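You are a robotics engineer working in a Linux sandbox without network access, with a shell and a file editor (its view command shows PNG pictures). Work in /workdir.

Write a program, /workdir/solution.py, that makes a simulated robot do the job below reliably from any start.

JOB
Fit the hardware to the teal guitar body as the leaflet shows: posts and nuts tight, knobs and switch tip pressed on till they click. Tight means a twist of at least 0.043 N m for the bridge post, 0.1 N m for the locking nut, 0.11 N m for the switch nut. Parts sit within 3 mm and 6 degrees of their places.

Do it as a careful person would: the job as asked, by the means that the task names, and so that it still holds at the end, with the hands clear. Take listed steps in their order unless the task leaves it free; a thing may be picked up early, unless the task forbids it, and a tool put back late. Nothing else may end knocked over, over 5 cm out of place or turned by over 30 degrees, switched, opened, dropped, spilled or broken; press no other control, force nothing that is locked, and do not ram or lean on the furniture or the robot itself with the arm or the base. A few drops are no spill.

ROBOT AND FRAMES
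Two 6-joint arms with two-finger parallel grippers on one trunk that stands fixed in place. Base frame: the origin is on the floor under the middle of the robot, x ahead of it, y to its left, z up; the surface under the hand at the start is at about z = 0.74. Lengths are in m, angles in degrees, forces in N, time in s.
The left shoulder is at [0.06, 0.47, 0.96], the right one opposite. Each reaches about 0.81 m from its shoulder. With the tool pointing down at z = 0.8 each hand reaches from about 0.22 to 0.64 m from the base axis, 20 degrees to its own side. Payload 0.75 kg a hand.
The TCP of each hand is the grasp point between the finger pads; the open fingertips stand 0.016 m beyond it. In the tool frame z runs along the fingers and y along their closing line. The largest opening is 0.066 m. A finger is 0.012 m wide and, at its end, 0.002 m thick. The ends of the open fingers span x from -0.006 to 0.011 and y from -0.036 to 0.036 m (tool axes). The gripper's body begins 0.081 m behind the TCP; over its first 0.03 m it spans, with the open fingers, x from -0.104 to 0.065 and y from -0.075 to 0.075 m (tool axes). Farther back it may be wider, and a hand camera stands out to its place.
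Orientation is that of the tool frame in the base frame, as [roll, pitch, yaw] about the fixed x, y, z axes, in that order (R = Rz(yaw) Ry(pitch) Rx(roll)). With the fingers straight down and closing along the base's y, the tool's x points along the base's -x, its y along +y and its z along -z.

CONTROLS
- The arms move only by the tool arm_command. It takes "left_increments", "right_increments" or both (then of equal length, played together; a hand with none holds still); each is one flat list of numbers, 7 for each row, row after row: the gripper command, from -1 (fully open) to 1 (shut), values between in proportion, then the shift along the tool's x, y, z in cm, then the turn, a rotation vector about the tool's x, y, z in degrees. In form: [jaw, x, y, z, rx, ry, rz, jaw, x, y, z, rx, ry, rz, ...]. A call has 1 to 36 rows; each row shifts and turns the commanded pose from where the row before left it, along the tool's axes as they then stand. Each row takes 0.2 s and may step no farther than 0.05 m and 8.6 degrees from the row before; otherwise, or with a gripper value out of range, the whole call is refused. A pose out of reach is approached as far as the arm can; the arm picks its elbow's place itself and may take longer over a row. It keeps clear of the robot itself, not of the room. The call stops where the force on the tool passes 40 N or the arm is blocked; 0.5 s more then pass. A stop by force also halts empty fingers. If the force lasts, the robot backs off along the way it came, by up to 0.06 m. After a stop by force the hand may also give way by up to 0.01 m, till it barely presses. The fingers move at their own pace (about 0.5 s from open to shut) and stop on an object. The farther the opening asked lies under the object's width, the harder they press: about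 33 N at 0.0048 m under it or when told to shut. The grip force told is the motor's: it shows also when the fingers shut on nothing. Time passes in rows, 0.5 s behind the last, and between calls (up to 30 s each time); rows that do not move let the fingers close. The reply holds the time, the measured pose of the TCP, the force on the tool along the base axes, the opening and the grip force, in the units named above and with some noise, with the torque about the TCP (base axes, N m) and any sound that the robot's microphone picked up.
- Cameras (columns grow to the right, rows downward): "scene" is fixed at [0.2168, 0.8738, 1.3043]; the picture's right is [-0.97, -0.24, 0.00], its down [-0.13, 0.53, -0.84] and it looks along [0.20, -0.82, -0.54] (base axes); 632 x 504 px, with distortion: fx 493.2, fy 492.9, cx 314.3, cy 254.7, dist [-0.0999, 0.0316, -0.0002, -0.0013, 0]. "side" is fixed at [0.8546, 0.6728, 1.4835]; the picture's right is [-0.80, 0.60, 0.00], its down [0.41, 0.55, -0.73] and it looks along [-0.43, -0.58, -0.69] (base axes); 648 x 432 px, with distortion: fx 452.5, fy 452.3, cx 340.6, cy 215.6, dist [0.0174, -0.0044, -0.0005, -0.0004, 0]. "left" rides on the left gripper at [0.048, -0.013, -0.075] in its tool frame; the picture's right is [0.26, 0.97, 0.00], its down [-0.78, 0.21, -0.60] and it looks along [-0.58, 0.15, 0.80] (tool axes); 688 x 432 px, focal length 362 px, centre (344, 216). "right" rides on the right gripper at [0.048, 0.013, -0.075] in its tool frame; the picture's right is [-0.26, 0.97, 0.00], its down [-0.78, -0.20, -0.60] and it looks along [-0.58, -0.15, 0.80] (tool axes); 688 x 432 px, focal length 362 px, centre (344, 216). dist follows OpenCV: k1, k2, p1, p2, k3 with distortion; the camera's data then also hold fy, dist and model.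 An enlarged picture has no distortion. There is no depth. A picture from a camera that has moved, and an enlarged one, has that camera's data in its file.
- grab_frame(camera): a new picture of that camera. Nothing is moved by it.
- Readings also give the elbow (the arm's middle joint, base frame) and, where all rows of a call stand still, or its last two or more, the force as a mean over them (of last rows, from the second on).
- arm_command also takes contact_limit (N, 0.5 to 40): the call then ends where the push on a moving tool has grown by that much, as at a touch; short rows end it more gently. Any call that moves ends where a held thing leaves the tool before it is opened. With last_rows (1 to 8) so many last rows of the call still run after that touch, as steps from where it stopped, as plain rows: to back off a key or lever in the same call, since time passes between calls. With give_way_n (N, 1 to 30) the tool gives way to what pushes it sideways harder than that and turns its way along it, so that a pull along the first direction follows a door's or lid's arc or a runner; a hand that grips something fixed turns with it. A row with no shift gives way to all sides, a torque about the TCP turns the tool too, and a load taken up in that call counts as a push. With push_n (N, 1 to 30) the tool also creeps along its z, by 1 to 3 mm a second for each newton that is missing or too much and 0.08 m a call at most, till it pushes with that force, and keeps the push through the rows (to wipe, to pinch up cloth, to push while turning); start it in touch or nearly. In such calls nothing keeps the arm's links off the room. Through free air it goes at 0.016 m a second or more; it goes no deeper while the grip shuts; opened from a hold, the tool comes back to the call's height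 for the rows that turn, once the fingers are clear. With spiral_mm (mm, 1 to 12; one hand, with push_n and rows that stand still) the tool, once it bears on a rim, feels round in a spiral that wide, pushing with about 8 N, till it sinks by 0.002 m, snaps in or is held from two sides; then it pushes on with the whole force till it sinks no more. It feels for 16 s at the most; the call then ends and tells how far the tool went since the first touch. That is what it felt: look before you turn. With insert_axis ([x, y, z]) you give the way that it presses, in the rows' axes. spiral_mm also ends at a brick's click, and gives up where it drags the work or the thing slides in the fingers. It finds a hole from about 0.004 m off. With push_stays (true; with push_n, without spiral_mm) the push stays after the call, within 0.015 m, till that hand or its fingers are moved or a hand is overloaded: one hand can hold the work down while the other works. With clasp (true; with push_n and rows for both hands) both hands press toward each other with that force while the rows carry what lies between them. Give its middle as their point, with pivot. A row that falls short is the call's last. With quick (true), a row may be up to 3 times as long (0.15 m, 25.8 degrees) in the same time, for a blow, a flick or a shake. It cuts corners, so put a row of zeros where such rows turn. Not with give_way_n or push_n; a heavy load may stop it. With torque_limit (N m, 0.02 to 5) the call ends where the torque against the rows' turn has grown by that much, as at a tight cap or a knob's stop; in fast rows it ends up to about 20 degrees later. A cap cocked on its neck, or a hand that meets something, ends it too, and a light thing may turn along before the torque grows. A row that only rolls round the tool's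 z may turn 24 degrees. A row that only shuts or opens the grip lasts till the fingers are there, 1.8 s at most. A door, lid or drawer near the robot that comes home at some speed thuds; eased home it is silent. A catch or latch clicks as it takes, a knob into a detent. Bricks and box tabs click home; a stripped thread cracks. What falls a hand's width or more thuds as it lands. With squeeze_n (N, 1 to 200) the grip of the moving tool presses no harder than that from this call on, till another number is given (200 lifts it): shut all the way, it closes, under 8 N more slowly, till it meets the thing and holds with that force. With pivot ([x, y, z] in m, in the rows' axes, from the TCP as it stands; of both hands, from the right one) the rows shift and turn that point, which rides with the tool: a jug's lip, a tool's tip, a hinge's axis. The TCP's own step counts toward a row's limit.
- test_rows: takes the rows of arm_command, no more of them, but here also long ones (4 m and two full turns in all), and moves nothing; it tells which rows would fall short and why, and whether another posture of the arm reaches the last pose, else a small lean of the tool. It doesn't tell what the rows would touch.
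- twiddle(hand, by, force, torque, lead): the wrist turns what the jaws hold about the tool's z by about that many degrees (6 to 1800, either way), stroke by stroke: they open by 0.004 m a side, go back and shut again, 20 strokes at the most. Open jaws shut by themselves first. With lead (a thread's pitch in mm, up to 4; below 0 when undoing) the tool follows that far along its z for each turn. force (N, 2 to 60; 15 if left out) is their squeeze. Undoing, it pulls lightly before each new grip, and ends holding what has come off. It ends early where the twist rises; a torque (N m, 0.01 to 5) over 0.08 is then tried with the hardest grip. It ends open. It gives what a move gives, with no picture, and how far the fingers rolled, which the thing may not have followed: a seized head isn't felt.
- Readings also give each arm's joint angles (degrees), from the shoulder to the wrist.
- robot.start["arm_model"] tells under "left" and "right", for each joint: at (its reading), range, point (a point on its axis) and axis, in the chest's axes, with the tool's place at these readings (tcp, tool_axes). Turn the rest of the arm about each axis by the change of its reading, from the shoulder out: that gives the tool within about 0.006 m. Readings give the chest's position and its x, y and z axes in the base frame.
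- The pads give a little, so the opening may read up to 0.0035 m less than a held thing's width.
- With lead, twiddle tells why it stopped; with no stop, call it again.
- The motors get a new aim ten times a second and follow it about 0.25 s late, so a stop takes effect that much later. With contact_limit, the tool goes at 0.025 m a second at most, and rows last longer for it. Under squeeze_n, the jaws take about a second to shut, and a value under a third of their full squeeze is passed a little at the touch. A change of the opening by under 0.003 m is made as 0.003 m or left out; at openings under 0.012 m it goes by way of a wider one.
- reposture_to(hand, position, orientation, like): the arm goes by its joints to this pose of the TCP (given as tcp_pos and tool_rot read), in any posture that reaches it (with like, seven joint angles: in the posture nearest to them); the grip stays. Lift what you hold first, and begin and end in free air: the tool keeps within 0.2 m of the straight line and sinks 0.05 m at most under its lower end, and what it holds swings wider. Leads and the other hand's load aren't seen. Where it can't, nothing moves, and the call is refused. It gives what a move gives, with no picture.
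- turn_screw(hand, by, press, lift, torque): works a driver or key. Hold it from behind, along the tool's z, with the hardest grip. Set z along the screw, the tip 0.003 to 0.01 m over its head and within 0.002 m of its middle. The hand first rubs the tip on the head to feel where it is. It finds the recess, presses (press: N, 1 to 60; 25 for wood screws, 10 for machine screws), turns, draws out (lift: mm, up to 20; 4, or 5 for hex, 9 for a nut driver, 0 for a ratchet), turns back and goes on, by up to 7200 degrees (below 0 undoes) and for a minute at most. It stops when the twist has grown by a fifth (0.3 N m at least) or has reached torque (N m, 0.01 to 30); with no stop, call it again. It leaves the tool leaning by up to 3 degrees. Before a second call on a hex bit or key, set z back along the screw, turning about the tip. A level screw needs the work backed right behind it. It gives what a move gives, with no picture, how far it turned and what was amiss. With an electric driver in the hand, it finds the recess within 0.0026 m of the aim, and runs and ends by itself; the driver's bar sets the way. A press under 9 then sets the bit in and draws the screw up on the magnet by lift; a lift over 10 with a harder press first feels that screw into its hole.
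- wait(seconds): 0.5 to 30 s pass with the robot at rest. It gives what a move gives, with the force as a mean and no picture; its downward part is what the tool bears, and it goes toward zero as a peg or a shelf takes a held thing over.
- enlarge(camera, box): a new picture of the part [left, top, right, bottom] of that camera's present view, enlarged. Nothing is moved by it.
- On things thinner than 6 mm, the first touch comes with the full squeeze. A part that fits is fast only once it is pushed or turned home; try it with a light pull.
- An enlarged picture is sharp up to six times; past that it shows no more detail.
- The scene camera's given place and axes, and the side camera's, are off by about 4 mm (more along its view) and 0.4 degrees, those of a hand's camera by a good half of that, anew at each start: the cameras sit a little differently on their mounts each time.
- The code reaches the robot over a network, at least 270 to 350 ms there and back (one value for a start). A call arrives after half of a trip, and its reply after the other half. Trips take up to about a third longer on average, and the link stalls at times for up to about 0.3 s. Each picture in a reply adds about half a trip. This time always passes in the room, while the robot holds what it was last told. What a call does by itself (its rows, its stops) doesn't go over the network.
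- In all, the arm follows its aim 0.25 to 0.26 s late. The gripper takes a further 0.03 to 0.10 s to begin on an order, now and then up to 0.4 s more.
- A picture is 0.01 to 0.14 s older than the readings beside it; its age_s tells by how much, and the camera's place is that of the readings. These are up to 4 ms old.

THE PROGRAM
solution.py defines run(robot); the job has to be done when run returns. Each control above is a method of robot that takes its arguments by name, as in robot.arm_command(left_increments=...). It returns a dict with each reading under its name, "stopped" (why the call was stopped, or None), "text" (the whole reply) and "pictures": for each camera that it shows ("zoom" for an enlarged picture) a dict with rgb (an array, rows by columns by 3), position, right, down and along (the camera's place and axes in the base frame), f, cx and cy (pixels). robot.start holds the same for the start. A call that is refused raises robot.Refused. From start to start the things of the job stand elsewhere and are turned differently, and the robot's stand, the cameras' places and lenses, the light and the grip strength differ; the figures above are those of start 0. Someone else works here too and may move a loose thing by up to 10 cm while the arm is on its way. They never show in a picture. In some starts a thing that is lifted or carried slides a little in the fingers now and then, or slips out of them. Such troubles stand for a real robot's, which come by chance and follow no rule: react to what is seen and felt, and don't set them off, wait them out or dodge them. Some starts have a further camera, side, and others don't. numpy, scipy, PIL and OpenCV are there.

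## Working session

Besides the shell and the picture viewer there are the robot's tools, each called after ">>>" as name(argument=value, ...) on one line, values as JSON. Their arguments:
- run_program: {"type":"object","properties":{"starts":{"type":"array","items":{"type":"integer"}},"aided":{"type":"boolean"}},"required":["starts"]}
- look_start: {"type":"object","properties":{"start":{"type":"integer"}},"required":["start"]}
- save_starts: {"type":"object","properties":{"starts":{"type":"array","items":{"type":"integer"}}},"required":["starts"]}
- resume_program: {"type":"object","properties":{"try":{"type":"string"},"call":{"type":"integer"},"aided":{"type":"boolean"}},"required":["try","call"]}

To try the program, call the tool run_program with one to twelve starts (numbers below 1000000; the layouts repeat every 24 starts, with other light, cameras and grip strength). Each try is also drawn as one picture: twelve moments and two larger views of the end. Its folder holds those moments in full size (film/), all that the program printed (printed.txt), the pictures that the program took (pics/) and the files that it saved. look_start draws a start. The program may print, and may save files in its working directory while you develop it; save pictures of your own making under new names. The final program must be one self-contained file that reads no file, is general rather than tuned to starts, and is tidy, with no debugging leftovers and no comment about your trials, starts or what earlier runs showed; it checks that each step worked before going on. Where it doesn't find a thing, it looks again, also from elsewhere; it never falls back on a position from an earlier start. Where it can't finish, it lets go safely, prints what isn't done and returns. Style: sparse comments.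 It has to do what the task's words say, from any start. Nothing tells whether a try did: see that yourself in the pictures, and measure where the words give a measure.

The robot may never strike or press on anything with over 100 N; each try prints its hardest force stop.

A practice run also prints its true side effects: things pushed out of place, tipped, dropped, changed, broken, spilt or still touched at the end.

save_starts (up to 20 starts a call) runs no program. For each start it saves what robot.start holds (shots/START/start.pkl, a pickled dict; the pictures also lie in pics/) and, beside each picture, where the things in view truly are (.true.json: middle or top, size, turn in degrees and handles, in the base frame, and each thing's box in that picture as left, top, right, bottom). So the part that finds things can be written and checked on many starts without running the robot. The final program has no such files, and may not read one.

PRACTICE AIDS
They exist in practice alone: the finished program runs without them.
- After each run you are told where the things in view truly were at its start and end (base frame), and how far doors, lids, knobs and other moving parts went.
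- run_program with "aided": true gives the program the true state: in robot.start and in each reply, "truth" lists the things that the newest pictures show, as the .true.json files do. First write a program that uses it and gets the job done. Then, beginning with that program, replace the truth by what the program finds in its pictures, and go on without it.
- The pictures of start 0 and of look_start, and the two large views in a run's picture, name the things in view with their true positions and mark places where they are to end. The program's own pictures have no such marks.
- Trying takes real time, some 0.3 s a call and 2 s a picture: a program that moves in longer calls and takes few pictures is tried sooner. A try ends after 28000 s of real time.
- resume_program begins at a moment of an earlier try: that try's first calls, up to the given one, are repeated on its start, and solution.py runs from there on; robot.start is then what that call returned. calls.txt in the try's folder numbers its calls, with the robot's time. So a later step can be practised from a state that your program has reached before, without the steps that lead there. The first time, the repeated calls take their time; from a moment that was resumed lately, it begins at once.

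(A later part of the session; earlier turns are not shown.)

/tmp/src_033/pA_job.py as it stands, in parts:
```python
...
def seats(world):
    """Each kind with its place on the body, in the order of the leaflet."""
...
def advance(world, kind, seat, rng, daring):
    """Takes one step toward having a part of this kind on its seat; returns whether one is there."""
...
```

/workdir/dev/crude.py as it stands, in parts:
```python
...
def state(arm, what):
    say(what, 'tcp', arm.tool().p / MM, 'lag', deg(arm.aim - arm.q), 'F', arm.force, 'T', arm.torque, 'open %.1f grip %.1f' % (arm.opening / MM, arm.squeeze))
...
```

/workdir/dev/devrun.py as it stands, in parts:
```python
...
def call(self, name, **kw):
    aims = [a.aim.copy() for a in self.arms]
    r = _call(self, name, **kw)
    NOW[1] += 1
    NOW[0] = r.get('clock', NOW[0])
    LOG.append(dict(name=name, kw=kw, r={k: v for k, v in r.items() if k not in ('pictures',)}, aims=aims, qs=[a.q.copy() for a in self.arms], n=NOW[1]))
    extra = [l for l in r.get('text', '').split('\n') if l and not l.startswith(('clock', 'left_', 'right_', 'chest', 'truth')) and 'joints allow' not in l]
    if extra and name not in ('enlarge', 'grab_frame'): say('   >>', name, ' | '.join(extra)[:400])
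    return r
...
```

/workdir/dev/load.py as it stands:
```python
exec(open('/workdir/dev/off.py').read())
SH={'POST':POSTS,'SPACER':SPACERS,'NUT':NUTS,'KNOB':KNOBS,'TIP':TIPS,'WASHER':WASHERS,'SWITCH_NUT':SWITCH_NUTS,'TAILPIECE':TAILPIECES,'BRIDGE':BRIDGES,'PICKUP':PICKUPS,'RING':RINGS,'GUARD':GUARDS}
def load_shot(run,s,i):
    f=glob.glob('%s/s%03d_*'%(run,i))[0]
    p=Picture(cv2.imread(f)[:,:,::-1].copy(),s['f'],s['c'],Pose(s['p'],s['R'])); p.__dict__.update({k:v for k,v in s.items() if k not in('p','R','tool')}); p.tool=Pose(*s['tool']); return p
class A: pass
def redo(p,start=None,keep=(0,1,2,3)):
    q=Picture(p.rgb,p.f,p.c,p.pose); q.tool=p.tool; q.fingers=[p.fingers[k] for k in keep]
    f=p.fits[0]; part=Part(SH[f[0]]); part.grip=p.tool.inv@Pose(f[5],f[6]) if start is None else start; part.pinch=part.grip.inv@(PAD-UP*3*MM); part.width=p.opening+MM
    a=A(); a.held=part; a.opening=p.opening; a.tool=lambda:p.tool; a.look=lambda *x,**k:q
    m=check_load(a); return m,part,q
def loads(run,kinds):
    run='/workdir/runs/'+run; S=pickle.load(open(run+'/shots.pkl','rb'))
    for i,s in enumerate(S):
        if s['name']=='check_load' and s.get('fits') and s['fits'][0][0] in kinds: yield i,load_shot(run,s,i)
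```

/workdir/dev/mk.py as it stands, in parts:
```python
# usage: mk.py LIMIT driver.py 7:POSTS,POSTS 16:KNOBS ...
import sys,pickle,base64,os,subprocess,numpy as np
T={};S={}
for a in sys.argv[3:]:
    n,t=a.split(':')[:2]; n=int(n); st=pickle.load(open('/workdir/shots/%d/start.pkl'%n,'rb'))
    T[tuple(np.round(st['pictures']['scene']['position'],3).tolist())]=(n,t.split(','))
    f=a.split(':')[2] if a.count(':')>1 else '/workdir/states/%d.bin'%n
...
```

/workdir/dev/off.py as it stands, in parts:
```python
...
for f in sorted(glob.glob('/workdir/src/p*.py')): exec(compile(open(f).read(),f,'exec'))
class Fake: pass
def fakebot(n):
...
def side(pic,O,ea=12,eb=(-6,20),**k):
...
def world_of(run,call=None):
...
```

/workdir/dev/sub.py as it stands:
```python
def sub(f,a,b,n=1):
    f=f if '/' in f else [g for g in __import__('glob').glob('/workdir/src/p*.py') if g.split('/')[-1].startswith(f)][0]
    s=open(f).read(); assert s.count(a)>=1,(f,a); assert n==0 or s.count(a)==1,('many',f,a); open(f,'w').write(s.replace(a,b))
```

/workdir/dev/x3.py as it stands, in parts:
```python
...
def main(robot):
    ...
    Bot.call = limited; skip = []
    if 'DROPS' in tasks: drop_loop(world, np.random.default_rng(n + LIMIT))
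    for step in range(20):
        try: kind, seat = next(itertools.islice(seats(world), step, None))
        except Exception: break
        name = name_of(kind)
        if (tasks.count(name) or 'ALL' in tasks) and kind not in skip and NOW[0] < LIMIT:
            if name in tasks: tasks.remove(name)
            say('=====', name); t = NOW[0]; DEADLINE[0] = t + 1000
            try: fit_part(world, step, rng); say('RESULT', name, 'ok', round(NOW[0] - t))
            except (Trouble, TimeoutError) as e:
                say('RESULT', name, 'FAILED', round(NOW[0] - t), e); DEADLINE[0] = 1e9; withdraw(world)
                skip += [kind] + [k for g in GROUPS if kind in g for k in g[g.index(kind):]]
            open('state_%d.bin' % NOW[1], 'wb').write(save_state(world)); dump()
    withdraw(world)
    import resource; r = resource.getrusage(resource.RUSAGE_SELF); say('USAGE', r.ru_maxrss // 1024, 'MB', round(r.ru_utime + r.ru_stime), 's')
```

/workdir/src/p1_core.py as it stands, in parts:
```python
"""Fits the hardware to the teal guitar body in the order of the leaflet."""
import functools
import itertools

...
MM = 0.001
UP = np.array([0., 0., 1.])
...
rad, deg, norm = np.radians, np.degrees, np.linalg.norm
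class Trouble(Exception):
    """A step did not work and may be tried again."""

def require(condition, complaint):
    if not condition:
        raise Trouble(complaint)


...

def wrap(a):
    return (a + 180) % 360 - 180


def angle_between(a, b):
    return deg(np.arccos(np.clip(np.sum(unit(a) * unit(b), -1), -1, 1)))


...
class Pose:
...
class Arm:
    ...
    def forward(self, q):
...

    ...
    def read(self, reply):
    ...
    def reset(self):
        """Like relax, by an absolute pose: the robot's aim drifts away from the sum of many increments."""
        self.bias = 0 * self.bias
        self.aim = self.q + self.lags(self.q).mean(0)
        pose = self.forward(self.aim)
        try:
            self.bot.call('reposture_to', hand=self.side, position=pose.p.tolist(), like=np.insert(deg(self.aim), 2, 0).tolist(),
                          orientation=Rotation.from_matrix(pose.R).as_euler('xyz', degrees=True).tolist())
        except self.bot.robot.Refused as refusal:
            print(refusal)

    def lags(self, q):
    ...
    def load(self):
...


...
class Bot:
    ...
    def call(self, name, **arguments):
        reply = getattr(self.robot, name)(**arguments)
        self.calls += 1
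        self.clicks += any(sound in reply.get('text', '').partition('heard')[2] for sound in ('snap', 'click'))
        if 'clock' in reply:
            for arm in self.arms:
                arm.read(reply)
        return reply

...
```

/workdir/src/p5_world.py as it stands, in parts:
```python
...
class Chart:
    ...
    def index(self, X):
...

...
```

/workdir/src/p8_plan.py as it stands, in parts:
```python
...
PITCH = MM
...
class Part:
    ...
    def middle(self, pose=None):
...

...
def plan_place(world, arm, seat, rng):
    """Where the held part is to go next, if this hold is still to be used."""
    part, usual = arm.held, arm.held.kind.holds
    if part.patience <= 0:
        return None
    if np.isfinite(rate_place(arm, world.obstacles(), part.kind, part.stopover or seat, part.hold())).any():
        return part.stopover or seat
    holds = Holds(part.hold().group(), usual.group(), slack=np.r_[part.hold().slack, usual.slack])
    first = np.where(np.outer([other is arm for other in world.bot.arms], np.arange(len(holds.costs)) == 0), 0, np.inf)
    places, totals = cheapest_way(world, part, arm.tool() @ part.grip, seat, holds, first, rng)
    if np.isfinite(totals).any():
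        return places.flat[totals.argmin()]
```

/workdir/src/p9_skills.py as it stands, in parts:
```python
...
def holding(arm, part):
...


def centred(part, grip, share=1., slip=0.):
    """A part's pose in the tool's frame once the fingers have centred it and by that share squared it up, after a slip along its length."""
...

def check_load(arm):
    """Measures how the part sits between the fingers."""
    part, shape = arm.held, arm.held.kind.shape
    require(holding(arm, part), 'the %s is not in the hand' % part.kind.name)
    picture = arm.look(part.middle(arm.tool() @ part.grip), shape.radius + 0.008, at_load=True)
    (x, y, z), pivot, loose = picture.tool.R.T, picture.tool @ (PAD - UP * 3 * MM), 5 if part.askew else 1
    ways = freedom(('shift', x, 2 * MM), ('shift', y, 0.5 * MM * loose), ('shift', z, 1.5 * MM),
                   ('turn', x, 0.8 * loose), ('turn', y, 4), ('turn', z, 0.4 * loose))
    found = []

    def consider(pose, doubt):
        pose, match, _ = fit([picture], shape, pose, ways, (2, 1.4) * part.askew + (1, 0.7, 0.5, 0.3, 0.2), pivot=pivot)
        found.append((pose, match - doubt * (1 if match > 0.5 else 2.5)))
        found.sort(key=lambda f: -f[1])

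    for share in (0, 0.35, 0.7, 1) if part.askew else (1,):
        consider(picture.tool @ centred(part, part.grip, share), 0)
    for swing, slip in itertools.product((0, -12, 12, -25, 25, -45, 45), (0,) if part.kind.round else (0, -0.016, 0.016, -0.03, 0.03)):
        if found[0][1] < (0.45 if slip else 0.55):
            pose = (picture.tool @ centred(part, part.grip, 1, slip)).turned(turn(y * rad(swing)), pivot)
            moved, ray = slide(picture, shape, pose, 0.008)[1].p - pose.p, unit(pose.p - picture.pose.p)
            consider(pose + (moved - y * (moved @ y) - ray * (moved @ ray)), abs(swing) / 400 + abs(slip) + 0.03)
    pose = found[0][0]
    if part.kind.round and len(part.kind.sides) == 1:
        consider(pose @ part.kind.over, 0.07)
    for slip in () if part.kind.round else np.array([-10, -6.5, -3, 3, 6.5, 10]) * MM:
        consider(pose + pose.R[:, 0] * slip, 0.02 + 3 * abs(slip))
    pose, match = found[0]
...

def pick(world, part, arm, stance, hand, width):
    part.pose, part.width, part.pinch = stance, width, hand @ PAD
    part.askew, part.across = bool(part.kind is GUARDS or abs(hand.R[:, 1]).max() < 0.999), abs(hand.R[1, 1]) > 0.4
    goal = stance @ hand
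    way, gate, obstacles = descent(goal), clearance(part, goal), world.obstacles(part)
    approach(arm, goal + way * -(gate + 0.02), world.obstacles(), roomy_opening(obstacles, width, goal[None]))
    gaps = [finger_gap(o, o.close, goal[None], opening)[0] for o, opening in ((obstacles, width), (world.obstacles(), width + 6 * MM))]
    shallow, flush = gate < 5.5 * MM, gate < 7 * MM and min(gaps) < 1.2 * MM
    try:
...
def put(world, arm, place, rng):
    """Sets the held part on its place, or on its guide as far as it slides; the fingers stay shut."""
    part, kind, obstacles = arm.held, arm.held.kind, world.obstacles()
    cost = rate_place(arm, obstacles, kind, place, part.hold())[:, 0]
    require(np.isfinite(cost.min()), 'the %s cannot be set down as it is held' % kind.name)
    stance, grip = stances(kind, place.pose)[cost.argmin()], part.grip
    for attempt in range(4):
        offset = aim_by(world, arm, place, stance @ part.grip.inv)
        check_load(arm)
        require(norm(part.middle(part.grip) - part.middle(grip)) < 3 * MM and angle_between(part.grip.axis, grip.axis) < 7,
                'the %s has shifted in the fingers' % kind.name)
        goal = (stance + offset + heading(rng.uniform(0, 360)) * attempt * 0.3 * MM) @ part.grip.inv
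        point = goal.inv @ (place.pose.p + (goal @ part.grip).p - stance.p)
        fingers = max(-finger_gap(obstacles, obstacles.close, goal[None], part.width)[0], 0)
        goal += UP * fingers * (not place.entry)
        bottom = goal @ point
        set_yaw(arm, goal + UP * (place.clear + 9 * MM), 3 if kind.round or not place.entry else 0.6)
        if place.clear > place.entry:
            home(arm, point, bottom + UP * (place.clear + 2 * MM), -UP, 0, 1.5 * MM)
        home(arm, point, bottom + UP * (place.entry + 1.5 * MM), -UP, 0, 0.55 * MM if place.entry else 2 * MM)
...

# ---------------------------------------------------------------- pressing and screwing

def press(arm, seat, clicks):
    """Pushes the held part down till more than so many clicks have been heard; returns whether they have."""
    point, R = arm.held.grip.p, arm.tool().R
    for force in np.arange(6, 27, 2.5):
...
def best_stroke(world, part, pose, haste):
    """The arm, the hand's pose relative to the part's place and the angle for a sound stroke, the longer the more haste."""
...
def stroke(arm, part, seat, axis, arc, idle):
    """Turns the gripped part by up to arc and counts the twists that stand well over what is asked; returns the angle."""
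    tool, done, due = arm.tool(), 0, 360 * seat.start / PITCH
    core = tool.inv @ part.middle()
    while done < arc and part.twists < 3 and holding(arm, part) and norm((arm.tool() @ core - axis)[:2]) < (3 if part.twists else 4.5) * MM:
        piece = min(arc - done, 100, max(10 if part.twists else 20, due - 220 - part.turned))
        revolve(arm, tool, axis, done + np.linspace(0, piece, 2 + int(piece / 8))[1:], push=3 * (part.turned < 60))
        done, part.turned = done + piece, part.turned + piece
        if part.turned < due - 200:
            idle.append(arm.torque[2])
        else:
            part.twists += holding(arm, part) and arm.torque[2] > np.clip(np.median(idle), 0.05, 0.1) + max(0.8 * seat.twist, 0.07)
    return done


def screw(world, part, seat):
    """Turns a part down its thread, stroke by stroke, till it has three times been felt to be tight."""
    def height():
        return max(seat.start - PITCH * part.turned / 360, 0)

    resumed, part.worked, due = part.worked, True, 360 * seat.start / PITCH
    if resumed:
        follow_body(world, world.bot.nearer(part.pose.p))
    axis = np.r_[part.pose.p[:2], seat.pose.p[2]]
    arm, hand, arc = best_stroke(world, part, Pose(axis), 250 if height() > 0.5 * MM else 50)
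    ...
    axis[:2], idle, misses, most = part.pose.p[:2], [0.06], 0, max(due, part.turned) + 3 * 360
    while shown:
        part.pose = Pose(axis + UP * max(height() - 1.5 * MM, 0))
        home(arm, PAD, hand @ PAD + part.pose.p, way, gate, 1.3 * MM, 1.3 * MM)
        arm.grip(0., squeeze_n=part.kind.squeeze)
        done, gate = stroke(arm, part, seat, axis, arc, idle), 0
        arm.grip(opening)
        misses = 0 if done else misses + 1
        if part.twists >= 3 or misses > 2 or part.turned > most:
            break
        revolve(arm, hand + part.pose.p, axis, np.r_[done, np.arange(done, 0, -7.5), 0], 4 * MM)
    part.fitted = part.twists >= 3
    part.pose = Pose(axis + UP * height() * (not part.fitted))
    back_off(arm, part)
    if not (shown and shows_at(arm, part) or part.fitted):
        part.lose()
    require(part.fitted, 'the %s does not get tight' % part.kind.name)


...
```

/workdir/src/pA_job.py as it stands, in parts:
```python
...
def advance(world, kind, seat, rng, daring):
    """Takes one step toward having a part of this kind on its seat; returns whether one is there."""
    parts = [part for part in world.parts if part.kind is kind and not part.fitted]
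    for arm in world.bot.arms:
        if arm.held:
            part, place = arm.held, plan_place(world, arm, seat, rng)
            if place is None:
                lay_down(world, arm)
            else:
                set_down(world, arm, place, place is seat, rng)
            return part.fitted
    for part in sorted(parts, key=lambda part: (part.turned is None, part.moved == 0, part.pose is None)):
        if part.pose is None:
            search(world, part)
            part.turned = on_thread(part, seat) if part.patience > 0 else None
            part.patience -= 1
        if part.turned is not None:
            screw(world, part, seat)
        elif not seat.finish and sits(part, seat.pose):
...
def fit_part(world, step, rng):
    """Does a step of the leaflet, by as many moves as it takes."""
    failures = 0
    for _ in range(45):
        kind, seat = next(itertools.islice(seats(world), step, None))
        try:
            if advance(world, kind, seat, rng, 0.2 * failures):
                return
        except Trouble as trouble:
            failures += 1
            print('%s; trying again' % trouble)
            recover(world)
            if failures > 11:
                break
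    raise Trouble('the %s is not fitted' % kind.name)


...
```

```bash
cd /workdir; cat > /tmp/a.py <<'E'
exec(open('/workdir/dev/load.py').read())
import collections
res=collections.defaultdict(list); t=time.time()
for run in ('033_start122','033_start132'):
  for i,p in loads(run,list(SH)):
    m0,part0,q=redo(p)
    if m0<.55 or i%2: continue
    for d in ((0,0,5),(0,0,9),(3,0,4),(-4,0,7)):
        d=np.array(d)*MM
        if part0.kind.round and d[2]>.006: continue
        m,part,q=redo(p,part0.grip+-d)
        res[part0.kind.name].append((norm(part.middle(part.grip)-part0.middle(part0.grip))/MM,m))
for k,v in res.items(): print(k,len(v),'bad',[(round(a,1),round(b,2)) for a,b in v if a>1.5])
print(time.time()-t)
E
OMP_NUM_THREADS=1 python /tmp/a.py | sed 's/np.float64//g'
```

```text
bridge post 8 bad [((2.3), 0.58), ((2.6), 0.61), ((1.9), 0.72), ((2.4), 0.56)]
spacer 8 bad [((2.0), 0.55), ((1.7), 0.74), ((2.5), 0.69), ((2.6), 0.67)]
tailpiece 4 bad [((3.1), 0.42), ((6.5), 0.38), ((6.7), 0.39)]
locking nut 8 bad [((3.0), 0.49), ((3.3), 0.53), ((2.7), 0.6), ((2.4), 0.57)]
bridge 16 bad [((9.0), (0.26)), ((9.0), 0.2), ((1.8), (0.52)), ((1.7), (0.54)), ((2.9), (0.63)), ((9.0), (0.3))]
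pickup 16 bad [((9.0), 0.27), ((10.0), (0.53)), ((9.0), 0.28), ((8.1), 0.28), ((9.8), (0.52)), ((9.0), (0.32)), ((7.9), 0.35)]
pickup ring 12 bad [((6.3), 0.49), ((6.5), 0.5), ((6.5), 0.54), ((1.6), 0.56), ((7.4), 0.42), ((1.6), 0.57), ((7.3), 0.49), ((9.0), 0.32), ((8.2), 0.4)]
finger guard 8 bad [((1.8), (0.87))]
switch washer 12 bad []
switch nut 4 bad []
knob 16 bad []
switch tip 14 bad [((3.3), 0.52), ((2.7), 0.55), ((5.1), 0.33), ((4.9), 0.33), ((4.3), 0.51), ((1.7), 0.66), ((3.1), 0.61), ((5.7), 0.42)]
45.32184839248657
```

```bash
cd /workdir; cat > /tmp/e.py <<'E'
exec(open('/workdir/dev/sub.py').read())
sub('p9',"""        consider(picture.tool @ centred(part, part.grip, share), 0)
""","""        consider(picture.tool @ centred(part, part.grip, share), 0)
    for sag in np.array([3, 6, 9]) * MM:
        consider(picture.tool @ centred(part, part.grip) + z * sag, 0.03 + 3 * sag)
""")
E
python /tmp/e.py; OMP_NUM_THREADS=1 python /tmp/a.py | sed 's/np.float64//g' > /tmp/o1.txt & cat > /tmp/b.py <<'E'
exec(open('/workdir/dev/load.py').read())
new=check_load
src=open('/tmp/src_033/p9_skills.py').read(); exec(src[src.index('def check_load'):src.index('def pick(')]); old=check_load
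n=0
for run in ('033_start120','033_start121','033_start126','033_start131','033_start134'):
  for i,p in loads(run,list(SH)):
    check_load=old; m0,a,_=redo(p); check_load=new; m1,b,_=redo(p); n+=1
    d=(b.middle(b.grip)-a.middle(a.grip))/MM
    if norm(d)>.7: print(run,i,a.kind.name,round(m0,2),round(m1,2),d)
print(n)
E
OMP_NUM_THREADS=1 python /tmp/b.py; wait; cat /tmp/o1.txt
```

```text
033_start120 167 pickup 0.65 0.67 [-0.49 -0.02  0.76]
033_start120 172 pickup ring 0.61 0.63 [-0.72 -0.37  1.02]
033_start120 177 pickup ring 0.36 0.5 [2.2  0.72 4.91]
033_start121 120 bridge post 0.58 0.62 [-0.79  0.26  1.47]
033_start121 152 tailpiece 0.7 0.66 [-0.66 -0.08  0.44]
281
bridge post 8 bad []
spacer 8 bad [((2.6), (0.6))]
tailpiece 4 bad [((6.7), 0.39)]
locking nut 8 bad []
bridge 16 bad [((2.3), (0.57))]
pickup 16 bad [((10.3), (0.54)), ((10.2), (0.53)), ((7.9), 0.35)]
pickup ring 12 bad [((6.5), 0.54), ((1.6), 0.57), ((7.4), (0.5))]
finger guard 8 bad []
switch washer 12 bad [((1.7), (0.65))]
switch nut 4 bad [((2.7), (0.57))]
knob 16 bad []
switch tip 14 bad [((1.7), 0.66), ((3.1), 0.61), ((1.6), (0.71))]
35.45261597633362
```

```bash
cd /workdir; cat > /tmp/e.py <<'E'
exec(open('/workdir/dev/sub.py').read())
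sub('p9',"""    for sag in np.array([3, 6, 9]) * MM:
        consider(picture.tool @ centred(part, part.grip) + z * sag, 0.03 + 3 * sag)
""","""    for sag, slip in itertools.product((3 * MM, 6 * MM, 9 * MM), (0,) if part.kind.round else (0, -4 * MM, 4 * MM)):
        consider(picture.tool @ centred(part, part.grip) + (z * sag + x * slip), 0.03 + 3 * (sag + abs(slip)))
""")
# firm grip and more margin on the twist
sub('p9','''    """Turns the gripped part by up to arc and counts the twists that stand well over what is asked; returns the angle."""
    tool, done, due = arm.tool(), 0, 360 * seat.start / PITCH
    core = tool.inv @ part.middle()
    while done < arc and part.twists < 3 and holding(arm, part) and norm((arm.tool() @ core - axis)[:2]) < (3 if part.twists else 4.5) * MM:
''','''    """Turns the gripped part by up to arc and scores the twists that show it to be tight; returns the angle."""
    def firm():
        return abs(arm.opening - part.kind.width) < 2.7 * MM

    tool, done, due = arm.tool(), 0, 360 * seat.start / PITCH
    core = tool.inv @ part.middle()
    while done < arc and part.twists < TIGHT and firm() and norm((arm.tool() @ core - axis)[:2]) < (3 if part.twists else 4.5) * MM:
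''')
sub('p9','''        else:
            part.twists += holding(arm, part) and arm.torque[2] > np.clip(np.median(idle), 0.05, 0.1) + max(0.8 * seat.twist, 0.07)
''','''        elif firm():
            twist = arm.torque[2] - np.clip(np.median(idle), 0.05, 0.1)
            part.twists += sum(twist > max(share * seat.twist, 0.07) for share in (0.8, 1.2))
''')
sub('p9','''    """Turns a part down its thread, stroke by stroke, till it has three times been felt to be tight."""''','''    """Turns a part down its thread, stroke by stroke, till it has several times been felt to be tight."""''')
sub('p9','if part.twists >= 3 or','if part.twists >= TIGHT or')
sub('p9','part.fitted = part.twists >= 3','part.fitted = part.twists >= TIGHT')
sub('p9','''# ---------------------------------------------------------------- pressing and screwing
''','''# ---------------------------------------------------------------- pressing and screwing

TIGHT = 5

''')
sub('pA','''            part, place = arm.held, plan_place(world, arm, seat, rng)
''','''            require(holding(arm, arm.held), 'the %s has slipped out of the fingers' % kind.name)
            part, place = arm.held, plan_place(world, arm, seat, rng)
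''')
sub('pA','''            if advance(world, kind, seat, rng, 0.2 * failures):
                return
''','''            part = advance(world, kind, seat, rng, 0.2 * failures)
            if part.fitted:
                part.pose += UP * (part.middle(seat.pose) - part.middle())[2]
                return
''')
sub('pA','''    """Takes one step toward having a part of this kind on its seat; returns whether one is there."""''','''    """Takes one step toward having a part of this kind on its seat; returns that part."""''')
sub('pA','return part.fitted','return part',0)
E
python /tmp/e.py; OMP_NUM_THREADS=1 python /tmp/a.py | sed 's/np.float64//g' > /tmp/o1.txt & OMP_NUM_THREADS=1 python /tmp/b.py; wait; cat /tmp/o1.txt
```

```text
033_start120 158 pickup 0.64 0.7 [-0.28  0.02  0.79]
033_start120 167 pickup 0.65 0.67 [-0.49 -0.02  0.76]
033_start120 172 pickup ring 0.61 0.63 [-0.72 -0.37  1.02]
033_start120 177 pickup ring 0.36 0.5 [2.2  0.72 4.91]
033_start121 120 bridge post 0.58 0.62 [-0.79  0.26  1.47]
033_start121 152 tailpiece 0.7 0.66 [-0.66 -0.08  0.44]
281
bridge post 8 bad []
spacer 8 bad [((2.6), 0.6)]
tailpiece 4 bad []
locking nut 8 bad []
bridge 16 bad []
pickup 16 bad []
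pickup ring 12 bad []
finger guard 8 bad []
switch washer 12 bad [((1.7), 0.65)]
switch nut 4 bad [((2.7), 0.57)]
knob 16 bad []
switch tip 14 bad [((1.7), 0.66), ((3.1), 0.61), ((1.6), 0.71)]
48.39184284210205
```

```bash
cd /workdir; python - <<'E'
exec(open('/workdir/dev/sub.py').read())
sub('p9','< 2.7 * MM\n\n    tool, done','< 3 * MM\n\n    tool, done')
E
cat dev/truthworld.py; cat dev/plantest.py | head -30; ls states; ls runs | cut -c1-3 | uniq -c | tail -8
```

```text
exec(open('/workdir/dev/off.py').read()); exec(open('/workdir/dev/state.py').read())
import json
def truth(n):
    seen={}
    for f in glob.glob('/workdir/shots/%d/pics/*.true.json'%n):
        t=json.load(open(f)); t=t if isinstance(t,list) else t.get('things',t)
        for x in t: seen[(x['name'],tuple(x.get('centre',x.get('top',[]))))]=x
    return list(seen.values())
def truthworld(n):
    b=fakebot(n); T=truth(n); w=World.__new__(World); w.body_checked=False; w.vain_grasps=[]; w.examined=[]; w.bot,w.chart,w.parts,w.stand=b,Chart(0,MM),[],None
    W=np.array([x for x in T if x['name']=='switch washer'][0]['centre'])
    w.hull=np.zeros(Chart(0,4*MM).shape,np.float32); w.front=W[0]-.19
    K={'bridge':BRIDGES,'tailpiece':TAILPIECES,'covered pickup':PICKUPS,'pickup ring':RINGS,'finger guard':GUARDS}
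    for x in T:
        if x['name'] in K:
            k=K[x['name']]; w.parts.append(Part(k,Pose((*x['centre'][:2],x['foot_top_z'][0]),about(2,rad(x['yaw']+90*(k is not GUARDS))))))
            if k is GUARDS: w.stand=w.parts[-1].pose
    w.build(Pose((W[0]+.005,W[1]-.24,.789)),Pose((W[0],W[1],.75)))
    return w
def hold_brief(stance,hand,width):
    t=stance@hand; y=hand.R[:,1]
    return 'lean%.0f roll%.0f skew%.0f w%.1f at%s'%(angle_between(t.axis,-UP),deg(np.arcsin(y[2])),wrap(2*(bearing(y)-90))/2,width/MM,np.round(hand@PAD/MM))
def simulate(w,part,seat,rng,verbose=False):
    out=[]
    for hop in range(4):
        t=time.time(); take=plan_take(w,part,seat,rng,0); t1=time.time()-t
        if not take: out.append('NO PLAN'); break
        arm,stance,hand,width=take; arm.q=arm.solve(stance@hand); part.grip,part.width,arm.held,part.pose=hand.inv.turned(about(1,rad(rng.normal()*1.5)),PAD)+rng.normal(size=3)*(1.2,0,.9)*MM,width,part,None
        place=plan_place(w,arm,seat,rng); arm.held=None
        out.append('%s %s room%.0f -> %s %.0f+%.0fs'%(arm.side[0],hold_brief(stance,hand,width),arm.room(arm.q),'NO PLACE' if place is None else 'SEAT' if place is seat else np.round(place.pose.p/MM),t1,time.time()-t-t1))
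        if place is None:
            arm.held=part; G=[]; globals().update(approach=lambda a,p,o,*k:G.append(p+UP*-.02),sink=lambda *a:0,let_go=lambda *a:0,back_off=lambda *a:0); t=time.time()
            lay_down(w,arm); arm.held=None; part.pose=G[0]@part.grip; out[-1]+=' laid %s tilt%.0f lean%.0f room%.0f %.0fs'%(np.round(part.pose.p/MM),angle_between(part.pose.axis,UP),angle_between(G[0].axis,-UP),arm.room(arm.solve(G[0])),time.time()-t)
            part.pose=Pose((*part.pose.p[:2],w.support(part.pose.p)),about(2,rad(bearing(part.pose.R[:,0])))); continue
        cost=rate_place(arm,w.obstacles(),part.kind,place,part.hold())[:,0]; part.pose=stances(part.kind,place.pose)[cost.argmin()]
        if place is seat: out[-1]+=' lean%.0f'%angle_between((part.pose@hand).axis,-UP); break
    part.pose=seat.pose; part.fitted=True
    return out
if __name__=='__main__':
  rng=np.random.default_rng(0)
  for n in map(int,sys.argv[1:]):
    w=truthworld(n); b=w.bot
    for kind,seat in seats(w):
        parts=[p for p in w.parts if p.kind is kind and not p.fitted]
        if not parts: continue
        part=parts[0]; r=(part.pose.p-b.right.shoulder)*(1,1,0)
        where='%s d%.3f ang%.0f'%(kind.name,norm(r),abs(wrap(2*(bearing(part.pose.R[:,0])-bearing(r)))/2))
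        out=simulate(w,part,seat,rng)
        if norm(r)>.66 or len(out)>2 or 'SEAT' not in out[-1]: print(n,where,' | '.join(out),flush=True)
exec(open('/workdir/dev/off.py').read())
n=int(sys.argv[1]); b=fakebot(n); w=load_state(b,open('/workdir/states/%d.bin'%n,'rb').read())
rng=np.random.default_rng(0)
for k in KINDS.values(): print(k.name,len(k.costs),end='; ')
print()
for kind,seat in seats(w):
    ok=False
    for part in [p for p in w.parts if p.kind is kind and not p.fitted]:
        if len(sys.argv)>2 and kind.name not in sys.argv[2:]: break
        for hop in range(5):
            t=time.time(); m=plan(w,part,seat,None,rng); dt=time.time()-t
            if not m: print(kind.name,'at',part.middle()/MM,'NO PLAN %.1fs'%dt); break
            arm,stance,hand,place,c=m
            tool=stance@hand; part.grip=hand.inv
            cost,q=rate_place(arm,w.obstacles(part),kind,place,hand[None]); i=cost[:,0].argmin(); st=stances(kind,place.pose)[i]
            print('%-14s'%kind.name,arm.side,'from',np.round(part.middle()/MM),'tilt %.0f lean %.0f'%(angle_between(part.pose.axis,UP),angle_between(tool.axis,-UP)),'->','SEAT' if place is seat else np.round(place.pose.p/MM),'lean %.0f'%angle_between((st@hand).axis,-UP),'arc',arcs(cost,q)[i,0] if place.finish=='screw' else '', 'cost %.2f %.1fs'%(c,dt))
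            part.pose=st
            if place is seat: ok=True; break
        if ok: break
    part.pose=seat.pose; part.fitted=True
    if seat.finish=='screw':
        t=time.time(); arm,tool,arc=best_stroke(w,part,seat,b.arms,kind.hands,kind.costs); print('    stroke',arm.side,arc,'lean %.0f'%angle_between(tool.axis,-UP),'%.1fs'%(time.time()-t))
16.bin
18.bin
4.bin
7.bin
9.bin
      4 026
      2 027
      7 028
      9 029
     12 030
     12 031
     12 032
     12 033
```

```bash
cd /workdir; cat > /tmp/a.py <<'E'
exec(open('/workdir/dev/off.py').read())
import os
runs={}
for r in sorted(glob.glob('/workdir/runs/03[0-3]_*')):
    if os.path.exists(r+'/state.bin'): runs[int(r.split('start')[-1])%24]=os.path.basename(r)
for n in sorted(runs):
    if n%2!=int(sys.argv[1]): continue
    w=world_of(runs[n]); out=[]
    for step in range(20):
        kind,seat=next(itertools.islice(seats(w),step,None))
        part=[p for p in w.parts if p.kind is kind and not p.fitted][0]
        if seat.finish=='screw':
            res=[]
            for dx in (0,.006):
                try:
                    pose=Pose(seat.pose.p); 
                    if dx:
                        for a in w.bot.arms: a.shoulder=a.shoulder-(dx,0,0)
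                    arm,hand,arc=best_stroke(w,part,pose,250); res.append('%s%d/%.0f'%(arm.side[0],arc,angle_between(hand.axis,-UP)))
                except Trouble: res.append('NONE')
                if dx:
                    for a in w.bot.arms: a.shoulder=a.shoulder+(dx,0,0)
            out.append(kind.name[:3]+' '+','.join(res))
        part.pose=seat.pose; part.fitted=True
    print(n,runs[n],np.round(w.body.p[:2]/MM),' | '.join(out),flush=True)
E
(OMP_NUM_THREADS=1 python /tmp/a.py 0 > /tmp/o0.txt 2>&1 & OMP_NUM_THREADS=1 python /tmp/a.py 1 > /tmp/o1.txt 2>&1; wait); sort -n /tmp/o0.txt /tmp/o1.txt
```

```text
0 033_start120 [493.  72.] bri l120/23,l120/23 | bri l300/0,l300/0 | loc l150/15,l150/23 | loc l300/0,l300/0 | swi r135/23,r120/15
1 033_start121 [493.  81.] bri l120/15,l120/23 | bri l300/0,l300/0 | loc l285/0,l300/0 | loc l300/0,l300/0 | swi r120/15,r120/23
2 033_start122 [484.  78.] bri l120/15,l120/15 | bri l300/0,l300/0 | loc l300/0,l300/0 | loc l285/0,l285/0 | swi r120/15,r120/15
3 033_start123 [489.  77.] bri l120/15,l120/15 | bri l300/0,l300/0 | loc l285/0,l300/0 | loc l300/7,l300/7 | swi r120/15,r120/15
4 031_start28 [443.  22.] bri l120/15,l120/23 | bri l300/0,l300/0 | loc l300/0,l300/0 | loc l300/0,l300/0 | swi r300/0,r300/0
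5 033_start125 [490.  18.] bri l90/30,l90/30 | bri l135/15,l135/15 | loc l120/30,l120/30 | loc l300/0,l300/0 | swi r300/0,r300/0
6 033_start126 [500.  29.] bri l90/30,l90/30 | bri l135/15,l135/15 | loc l120/30,l120/30 | loc l285/0,l285/0 | swi r300/0,r150/8
7 031_start31 [487.  72.] bri l120/15,l120/23 | bri l300/0,l300/0 | loc l300/0,l150/8 | loc l285/0,l285/0 | swi r135/15,r120/15
8 033_start128 [437.  22.] bri l135/23,l120/15 | bri l300/0,l300/0 | loc l285/0,l285/0 | loc l300/0,l300/0 | swi r300/0,r300/0
9 031_start33 [487. 128.] bri l300/0,l300/0 | bri l300/0,l300/0 | loc l300/0,l300/0 | loc l285/0,l285/0 | swi r105/23,r105/30
10 032_start106 [487.  79.] bri l120/15,l120/15 | bri l300/0,l300/0 | loc l300/0,l300/0 | loc l285/0,l285/0 | swi r120/15,r120/15
11 033_start131 [489.  78.] bri l120/15,l120/15 | bri l300/0,l300/0 | loc l285/0,l300/0 | loc l285/0,l285/0 | swi r120/15,r120/15
12 033_start132 [491.  79.] bri l120/15,l120/23 | bri l300/0,l300/0 | loc l285/0,l300/0 | loc l285/0,l285/0 | swi r120/15,r120/15
13 031_start61 [492.  77.] bri l120/15,l120/23 | bri l300/0,l300/0 | loc l285/0,l150/15 | loc l285/0,l285/0 | swi r120/15,r120/15
14 033_start134 [496.  28.] bri l90/30,l90/30 | bri l135/15,l135/15 | loc l120/23,l105/23 | loc l300/0,l300/0 | swi r300/0,r150/8
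15 032_start111 [489. -22.] bri r90/23,r90/30 | bri r150/15,r150/15 | loc l90/30,l90/30 | loc l150/15,l135/15 | swi r300/0,r300/0
16 032_start112 [490.  75.] bri l120/15,l120/23 | bri l300/0,l300/0 | loc l285/0,l150/15 | loc l285/0,l285/0 | swi r135/23,r120/15
17 031_start41 [488. 127.] bri l300/0,l300/0 | bri l300/0,l300/0 | loc l285/0,l285/0 | loc l285/0,l285/0 | swi r105/23,r105/30
18 031_start42 [488. -26.] bri r105/30,r90/30 | bri r300/0,r150/15 | loc l90/30,l90/30 | loc l135/15,l135/15 | swi r300/0,r300/0
19 032_start115 [491.  77.] bri l120/15,l120/23 | bri l300/0,l300/0 | loc l300/0,l150/8 | loc l285/0,l285/0 | swi r120/15,r120/15
20 033_start140 [489. -28.] bri r105/30,r90/30 | bri r300/0,r150/15 | loc l90/30,l90/30 | loc l135/8,l135/23 | swi r300/0,r300/0
21 032_start117 [437. -21.] bri r120/15,r120/15 | bri r300/0,r300/0 | loc l135/30,l120/23 | loc l300/0,l300/0 | swi r300/0,r300/0
22 033_start142 [435.  29.] bri l135/15,l135/15 | bri l300/0,l300/0 | loc l300/0,l300/0 | loc l300/0,l300/0 | swi r300/0,r300/0
23 032_start119 [489. 124.] bri l300/0,l300/0 | bri l300/0,l300/0 | loc l300/0,l300/0 | loc l285/0,l285/0 | swi r105/23,r105/30
```

```bash
cd /workdir; cat > /tmp/e.py <<'E'
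exec(open('/workdir/dev/sub.py').read())
sub('p1','''def require(condition, complaint):''','''SETBACKS = Trouble, ValueError, IndexError  # the last two where a search comes up empty


def require(condition, complaint):''')
sub('p1','''        pose = self.forward(self.aim)
        try:
            self.bot.call('reposture_to', hand=self.side, position=pose.p.tolist(), like=np.insert(deg(self.aim), 2, 0).tolist(),
                          orientation=Rotation.from_matrix(pose.R).as_euler('xyz', degrees=True).tolist())
        except self.bot.robot.Refused as refusal:
            print(refusal)
''','''        pose = self.forward(self.aim)
        with contextlib.suppress(Trouble):
            self.bot.call('reposture_to', hand=self.side, position=pose.p.tolist(), like=np.insert(deg(self.aim), 2, 0).tolist(),
                          orientation=Rotation.from_matrix(pose.R).as_euler('xyz', degrees=True).tolist())
''')
sub('p1','import functools\n','import contextlib\nimport functools\n')
sub('p1','''        reply = getattr(self.robot, name)(**arguments)
        self.calls += 1
''','''        try:
            reply = getattr(self.robot, name)(**arguments)
        except self.robot.Refused as refusal:
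            raise Trouble(refusal) from None
        self.calls += 1
''')
sub('pA','except Trouble as trouble:','except SETBACKS as trouble:',0)
sub('pA','        except Trouble:\n','        except SETBACKS:\n')
E
python /tmp/e.py; grep -l -i "refus" runs/03*/printed.txt runs/02*/printed.txt | head; cat runs/03*/printed.txt | sed 's/the \(bridge post\|spacer\|tailpiece\|locking nut\|bridge\|pickup ring\|pickup\|finger guard\|switch washer\|switch nut\|knob\|switch tip\)/the X/' | cut -c1-150 | sort | uniq -c | sort -rn | head -20
cat src/p*.py > /tmp/all.py; python - <<'E'
import ast,collections,re
s=open('/tmp/all.py').read(); t=ast.parse(s)
uses=collections.Counter()
for n in ast.walk(t):
    if isinstance(n,ast.Name) and isinstance(n.ctx,ast.Load): uses[n.id]+=1
    if isinstance(n,ast.Attribute) and isinstance(n.ctx,ast.Load): uses[n.attr]+=1
for n in ast.walk(t):
    if isinstance(n,(ast.FunctionDef,ast.ClassDef)) and not uses[n.name] and not n.name.startswith('__'): print('unused def',n.name)
    if isinstance(n,ast.Attribute) and isinstance(n.ctx,ast.Store) and not uses[n.attr]: print('unused attr',n.attr)
for n in t.body:
    if isinstance(n,ast.Assign):
        for x in ast.walk(n.targets[0]):
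            if isinstance(x,ast.Name) and not uses[x.id]: print('unused global',x.id)
for f in ast.walk(t):
    if isinstance(f,ast.FunctionDef):
        loads={n.id for n in ast.walk(f) if isinstance(n,ast.Name) and isinstance(n.ctx,ast.Load)}
        st={n.id for n in ast.walk(f) if isinstance(n,ast.Name) and isinstance(n.ctx,ast.Store)}|{a.arg for a in f.args.args}
        u=st-loads-{'_','self'}
        if u: print(f.name,u)
print(collections.Counter(min(len(l)//10*10,160) for l in s.split('\n') if len(l)>119))
E
```

```text
     67 there is no way to take the X; trying again
     65 the arm was stopped on its way; trying again
     31 the X is not where it was; trying again
     22 the X is nowhere to be seen; trying again
     15 the X has shifted in the fingers; trying again
     11 the hand did not get there; trying again
      9 the hand was stopped; trying again
      6 the place does not show where it should be; trying again
      4 the arm was stopped; trying again
      3 the fingers missed the X; trying again
      3 the X did not catch; trying again
      2 something is in the way; trying again
      1 the X is not in the hand; trying again
      1 the X does not get tight; trying again
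unused def wrap
edges {'eye'}
Counter({120: 85, 130: 44, 140: 13, 150: 1})
```

```bash
cd /workdir; python - <<'E'
exec(open('/workdir/dev/sub.py').read())
sub('p1','''def wrap(a):
    return (a + 180) % 360 - 180


''','')
sub('/workdir/dev/off.py','class Fake: pass','wrap=lambda a:(a+180)%360-180\nclass Fake: pass')
sub('/workdir/dev/x3.py','DEADLINE[0] = t + 1000','DEADLINE[0] = t + 1300')
sub('/workdir/dev/devrun.py',"r={k: v for k, v in r.items() if k not in ('pictures',)}","r={k: v for k, v in r.items() if k not in ('pictures', 'text') and (k != 'truth' or name in ('enlarge', 'grab_frame'))}")
sub('/workdir/dev/devrun.py',"kw=kw, ","kw={k: np.float32(v) if k.endswith('increments') else v for k, v in kw.items()}, ")
E
python dev/mk.py 99999 dev/x3.py 18:ALL; OMP_NUM_THREADS=1 timeout 550 python dev/dry.py 18; grep "RESULT\|Error\|USAGE" /tmp/dry18/out.txt | cut -c1-100 | tr '\n' ';'
```

```text
2748 solution.py
the knob did not catch; trying again
the knob did not catch; trying again
[164 322s] RESULT POSTS ok 314;[281 583s] RESULT POSTS ok 261;[309 629s] RESULT SPACERS ok 46;[336 670s] RESULT SPACERS ok 41;[364 719s] RESULT TAILPIECES ok 49;[492 982s] RESULT NUTS ok 263;[604 1222s] RESULT NUTS ok 240;[630 1266s] RESULT BRIDGES ok 44;[654 1306s] RESULT PICKUPS ok 41;[679 1345s] RESULT PICKUPS ok 39;[704 1385s] RESULT RINGS ok 40;[757 1478s] RESULT RINGS ok 93;[806 1561s] RESULT GUARDS ok 83;[1279 2267s] RESULT WASHERS FAILED 707 the switch washer is not fitted;[1331 2345s] RESULT KNOBS ok 59;[1356 2383s] RESULT KNOBS ok 39;[1397 2446s] RESULT KNOBS ok 62;[1423 2487s] RESULT KNOBS ok 41;[1424 2491s] USAGE 354 MB 249 s;
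```

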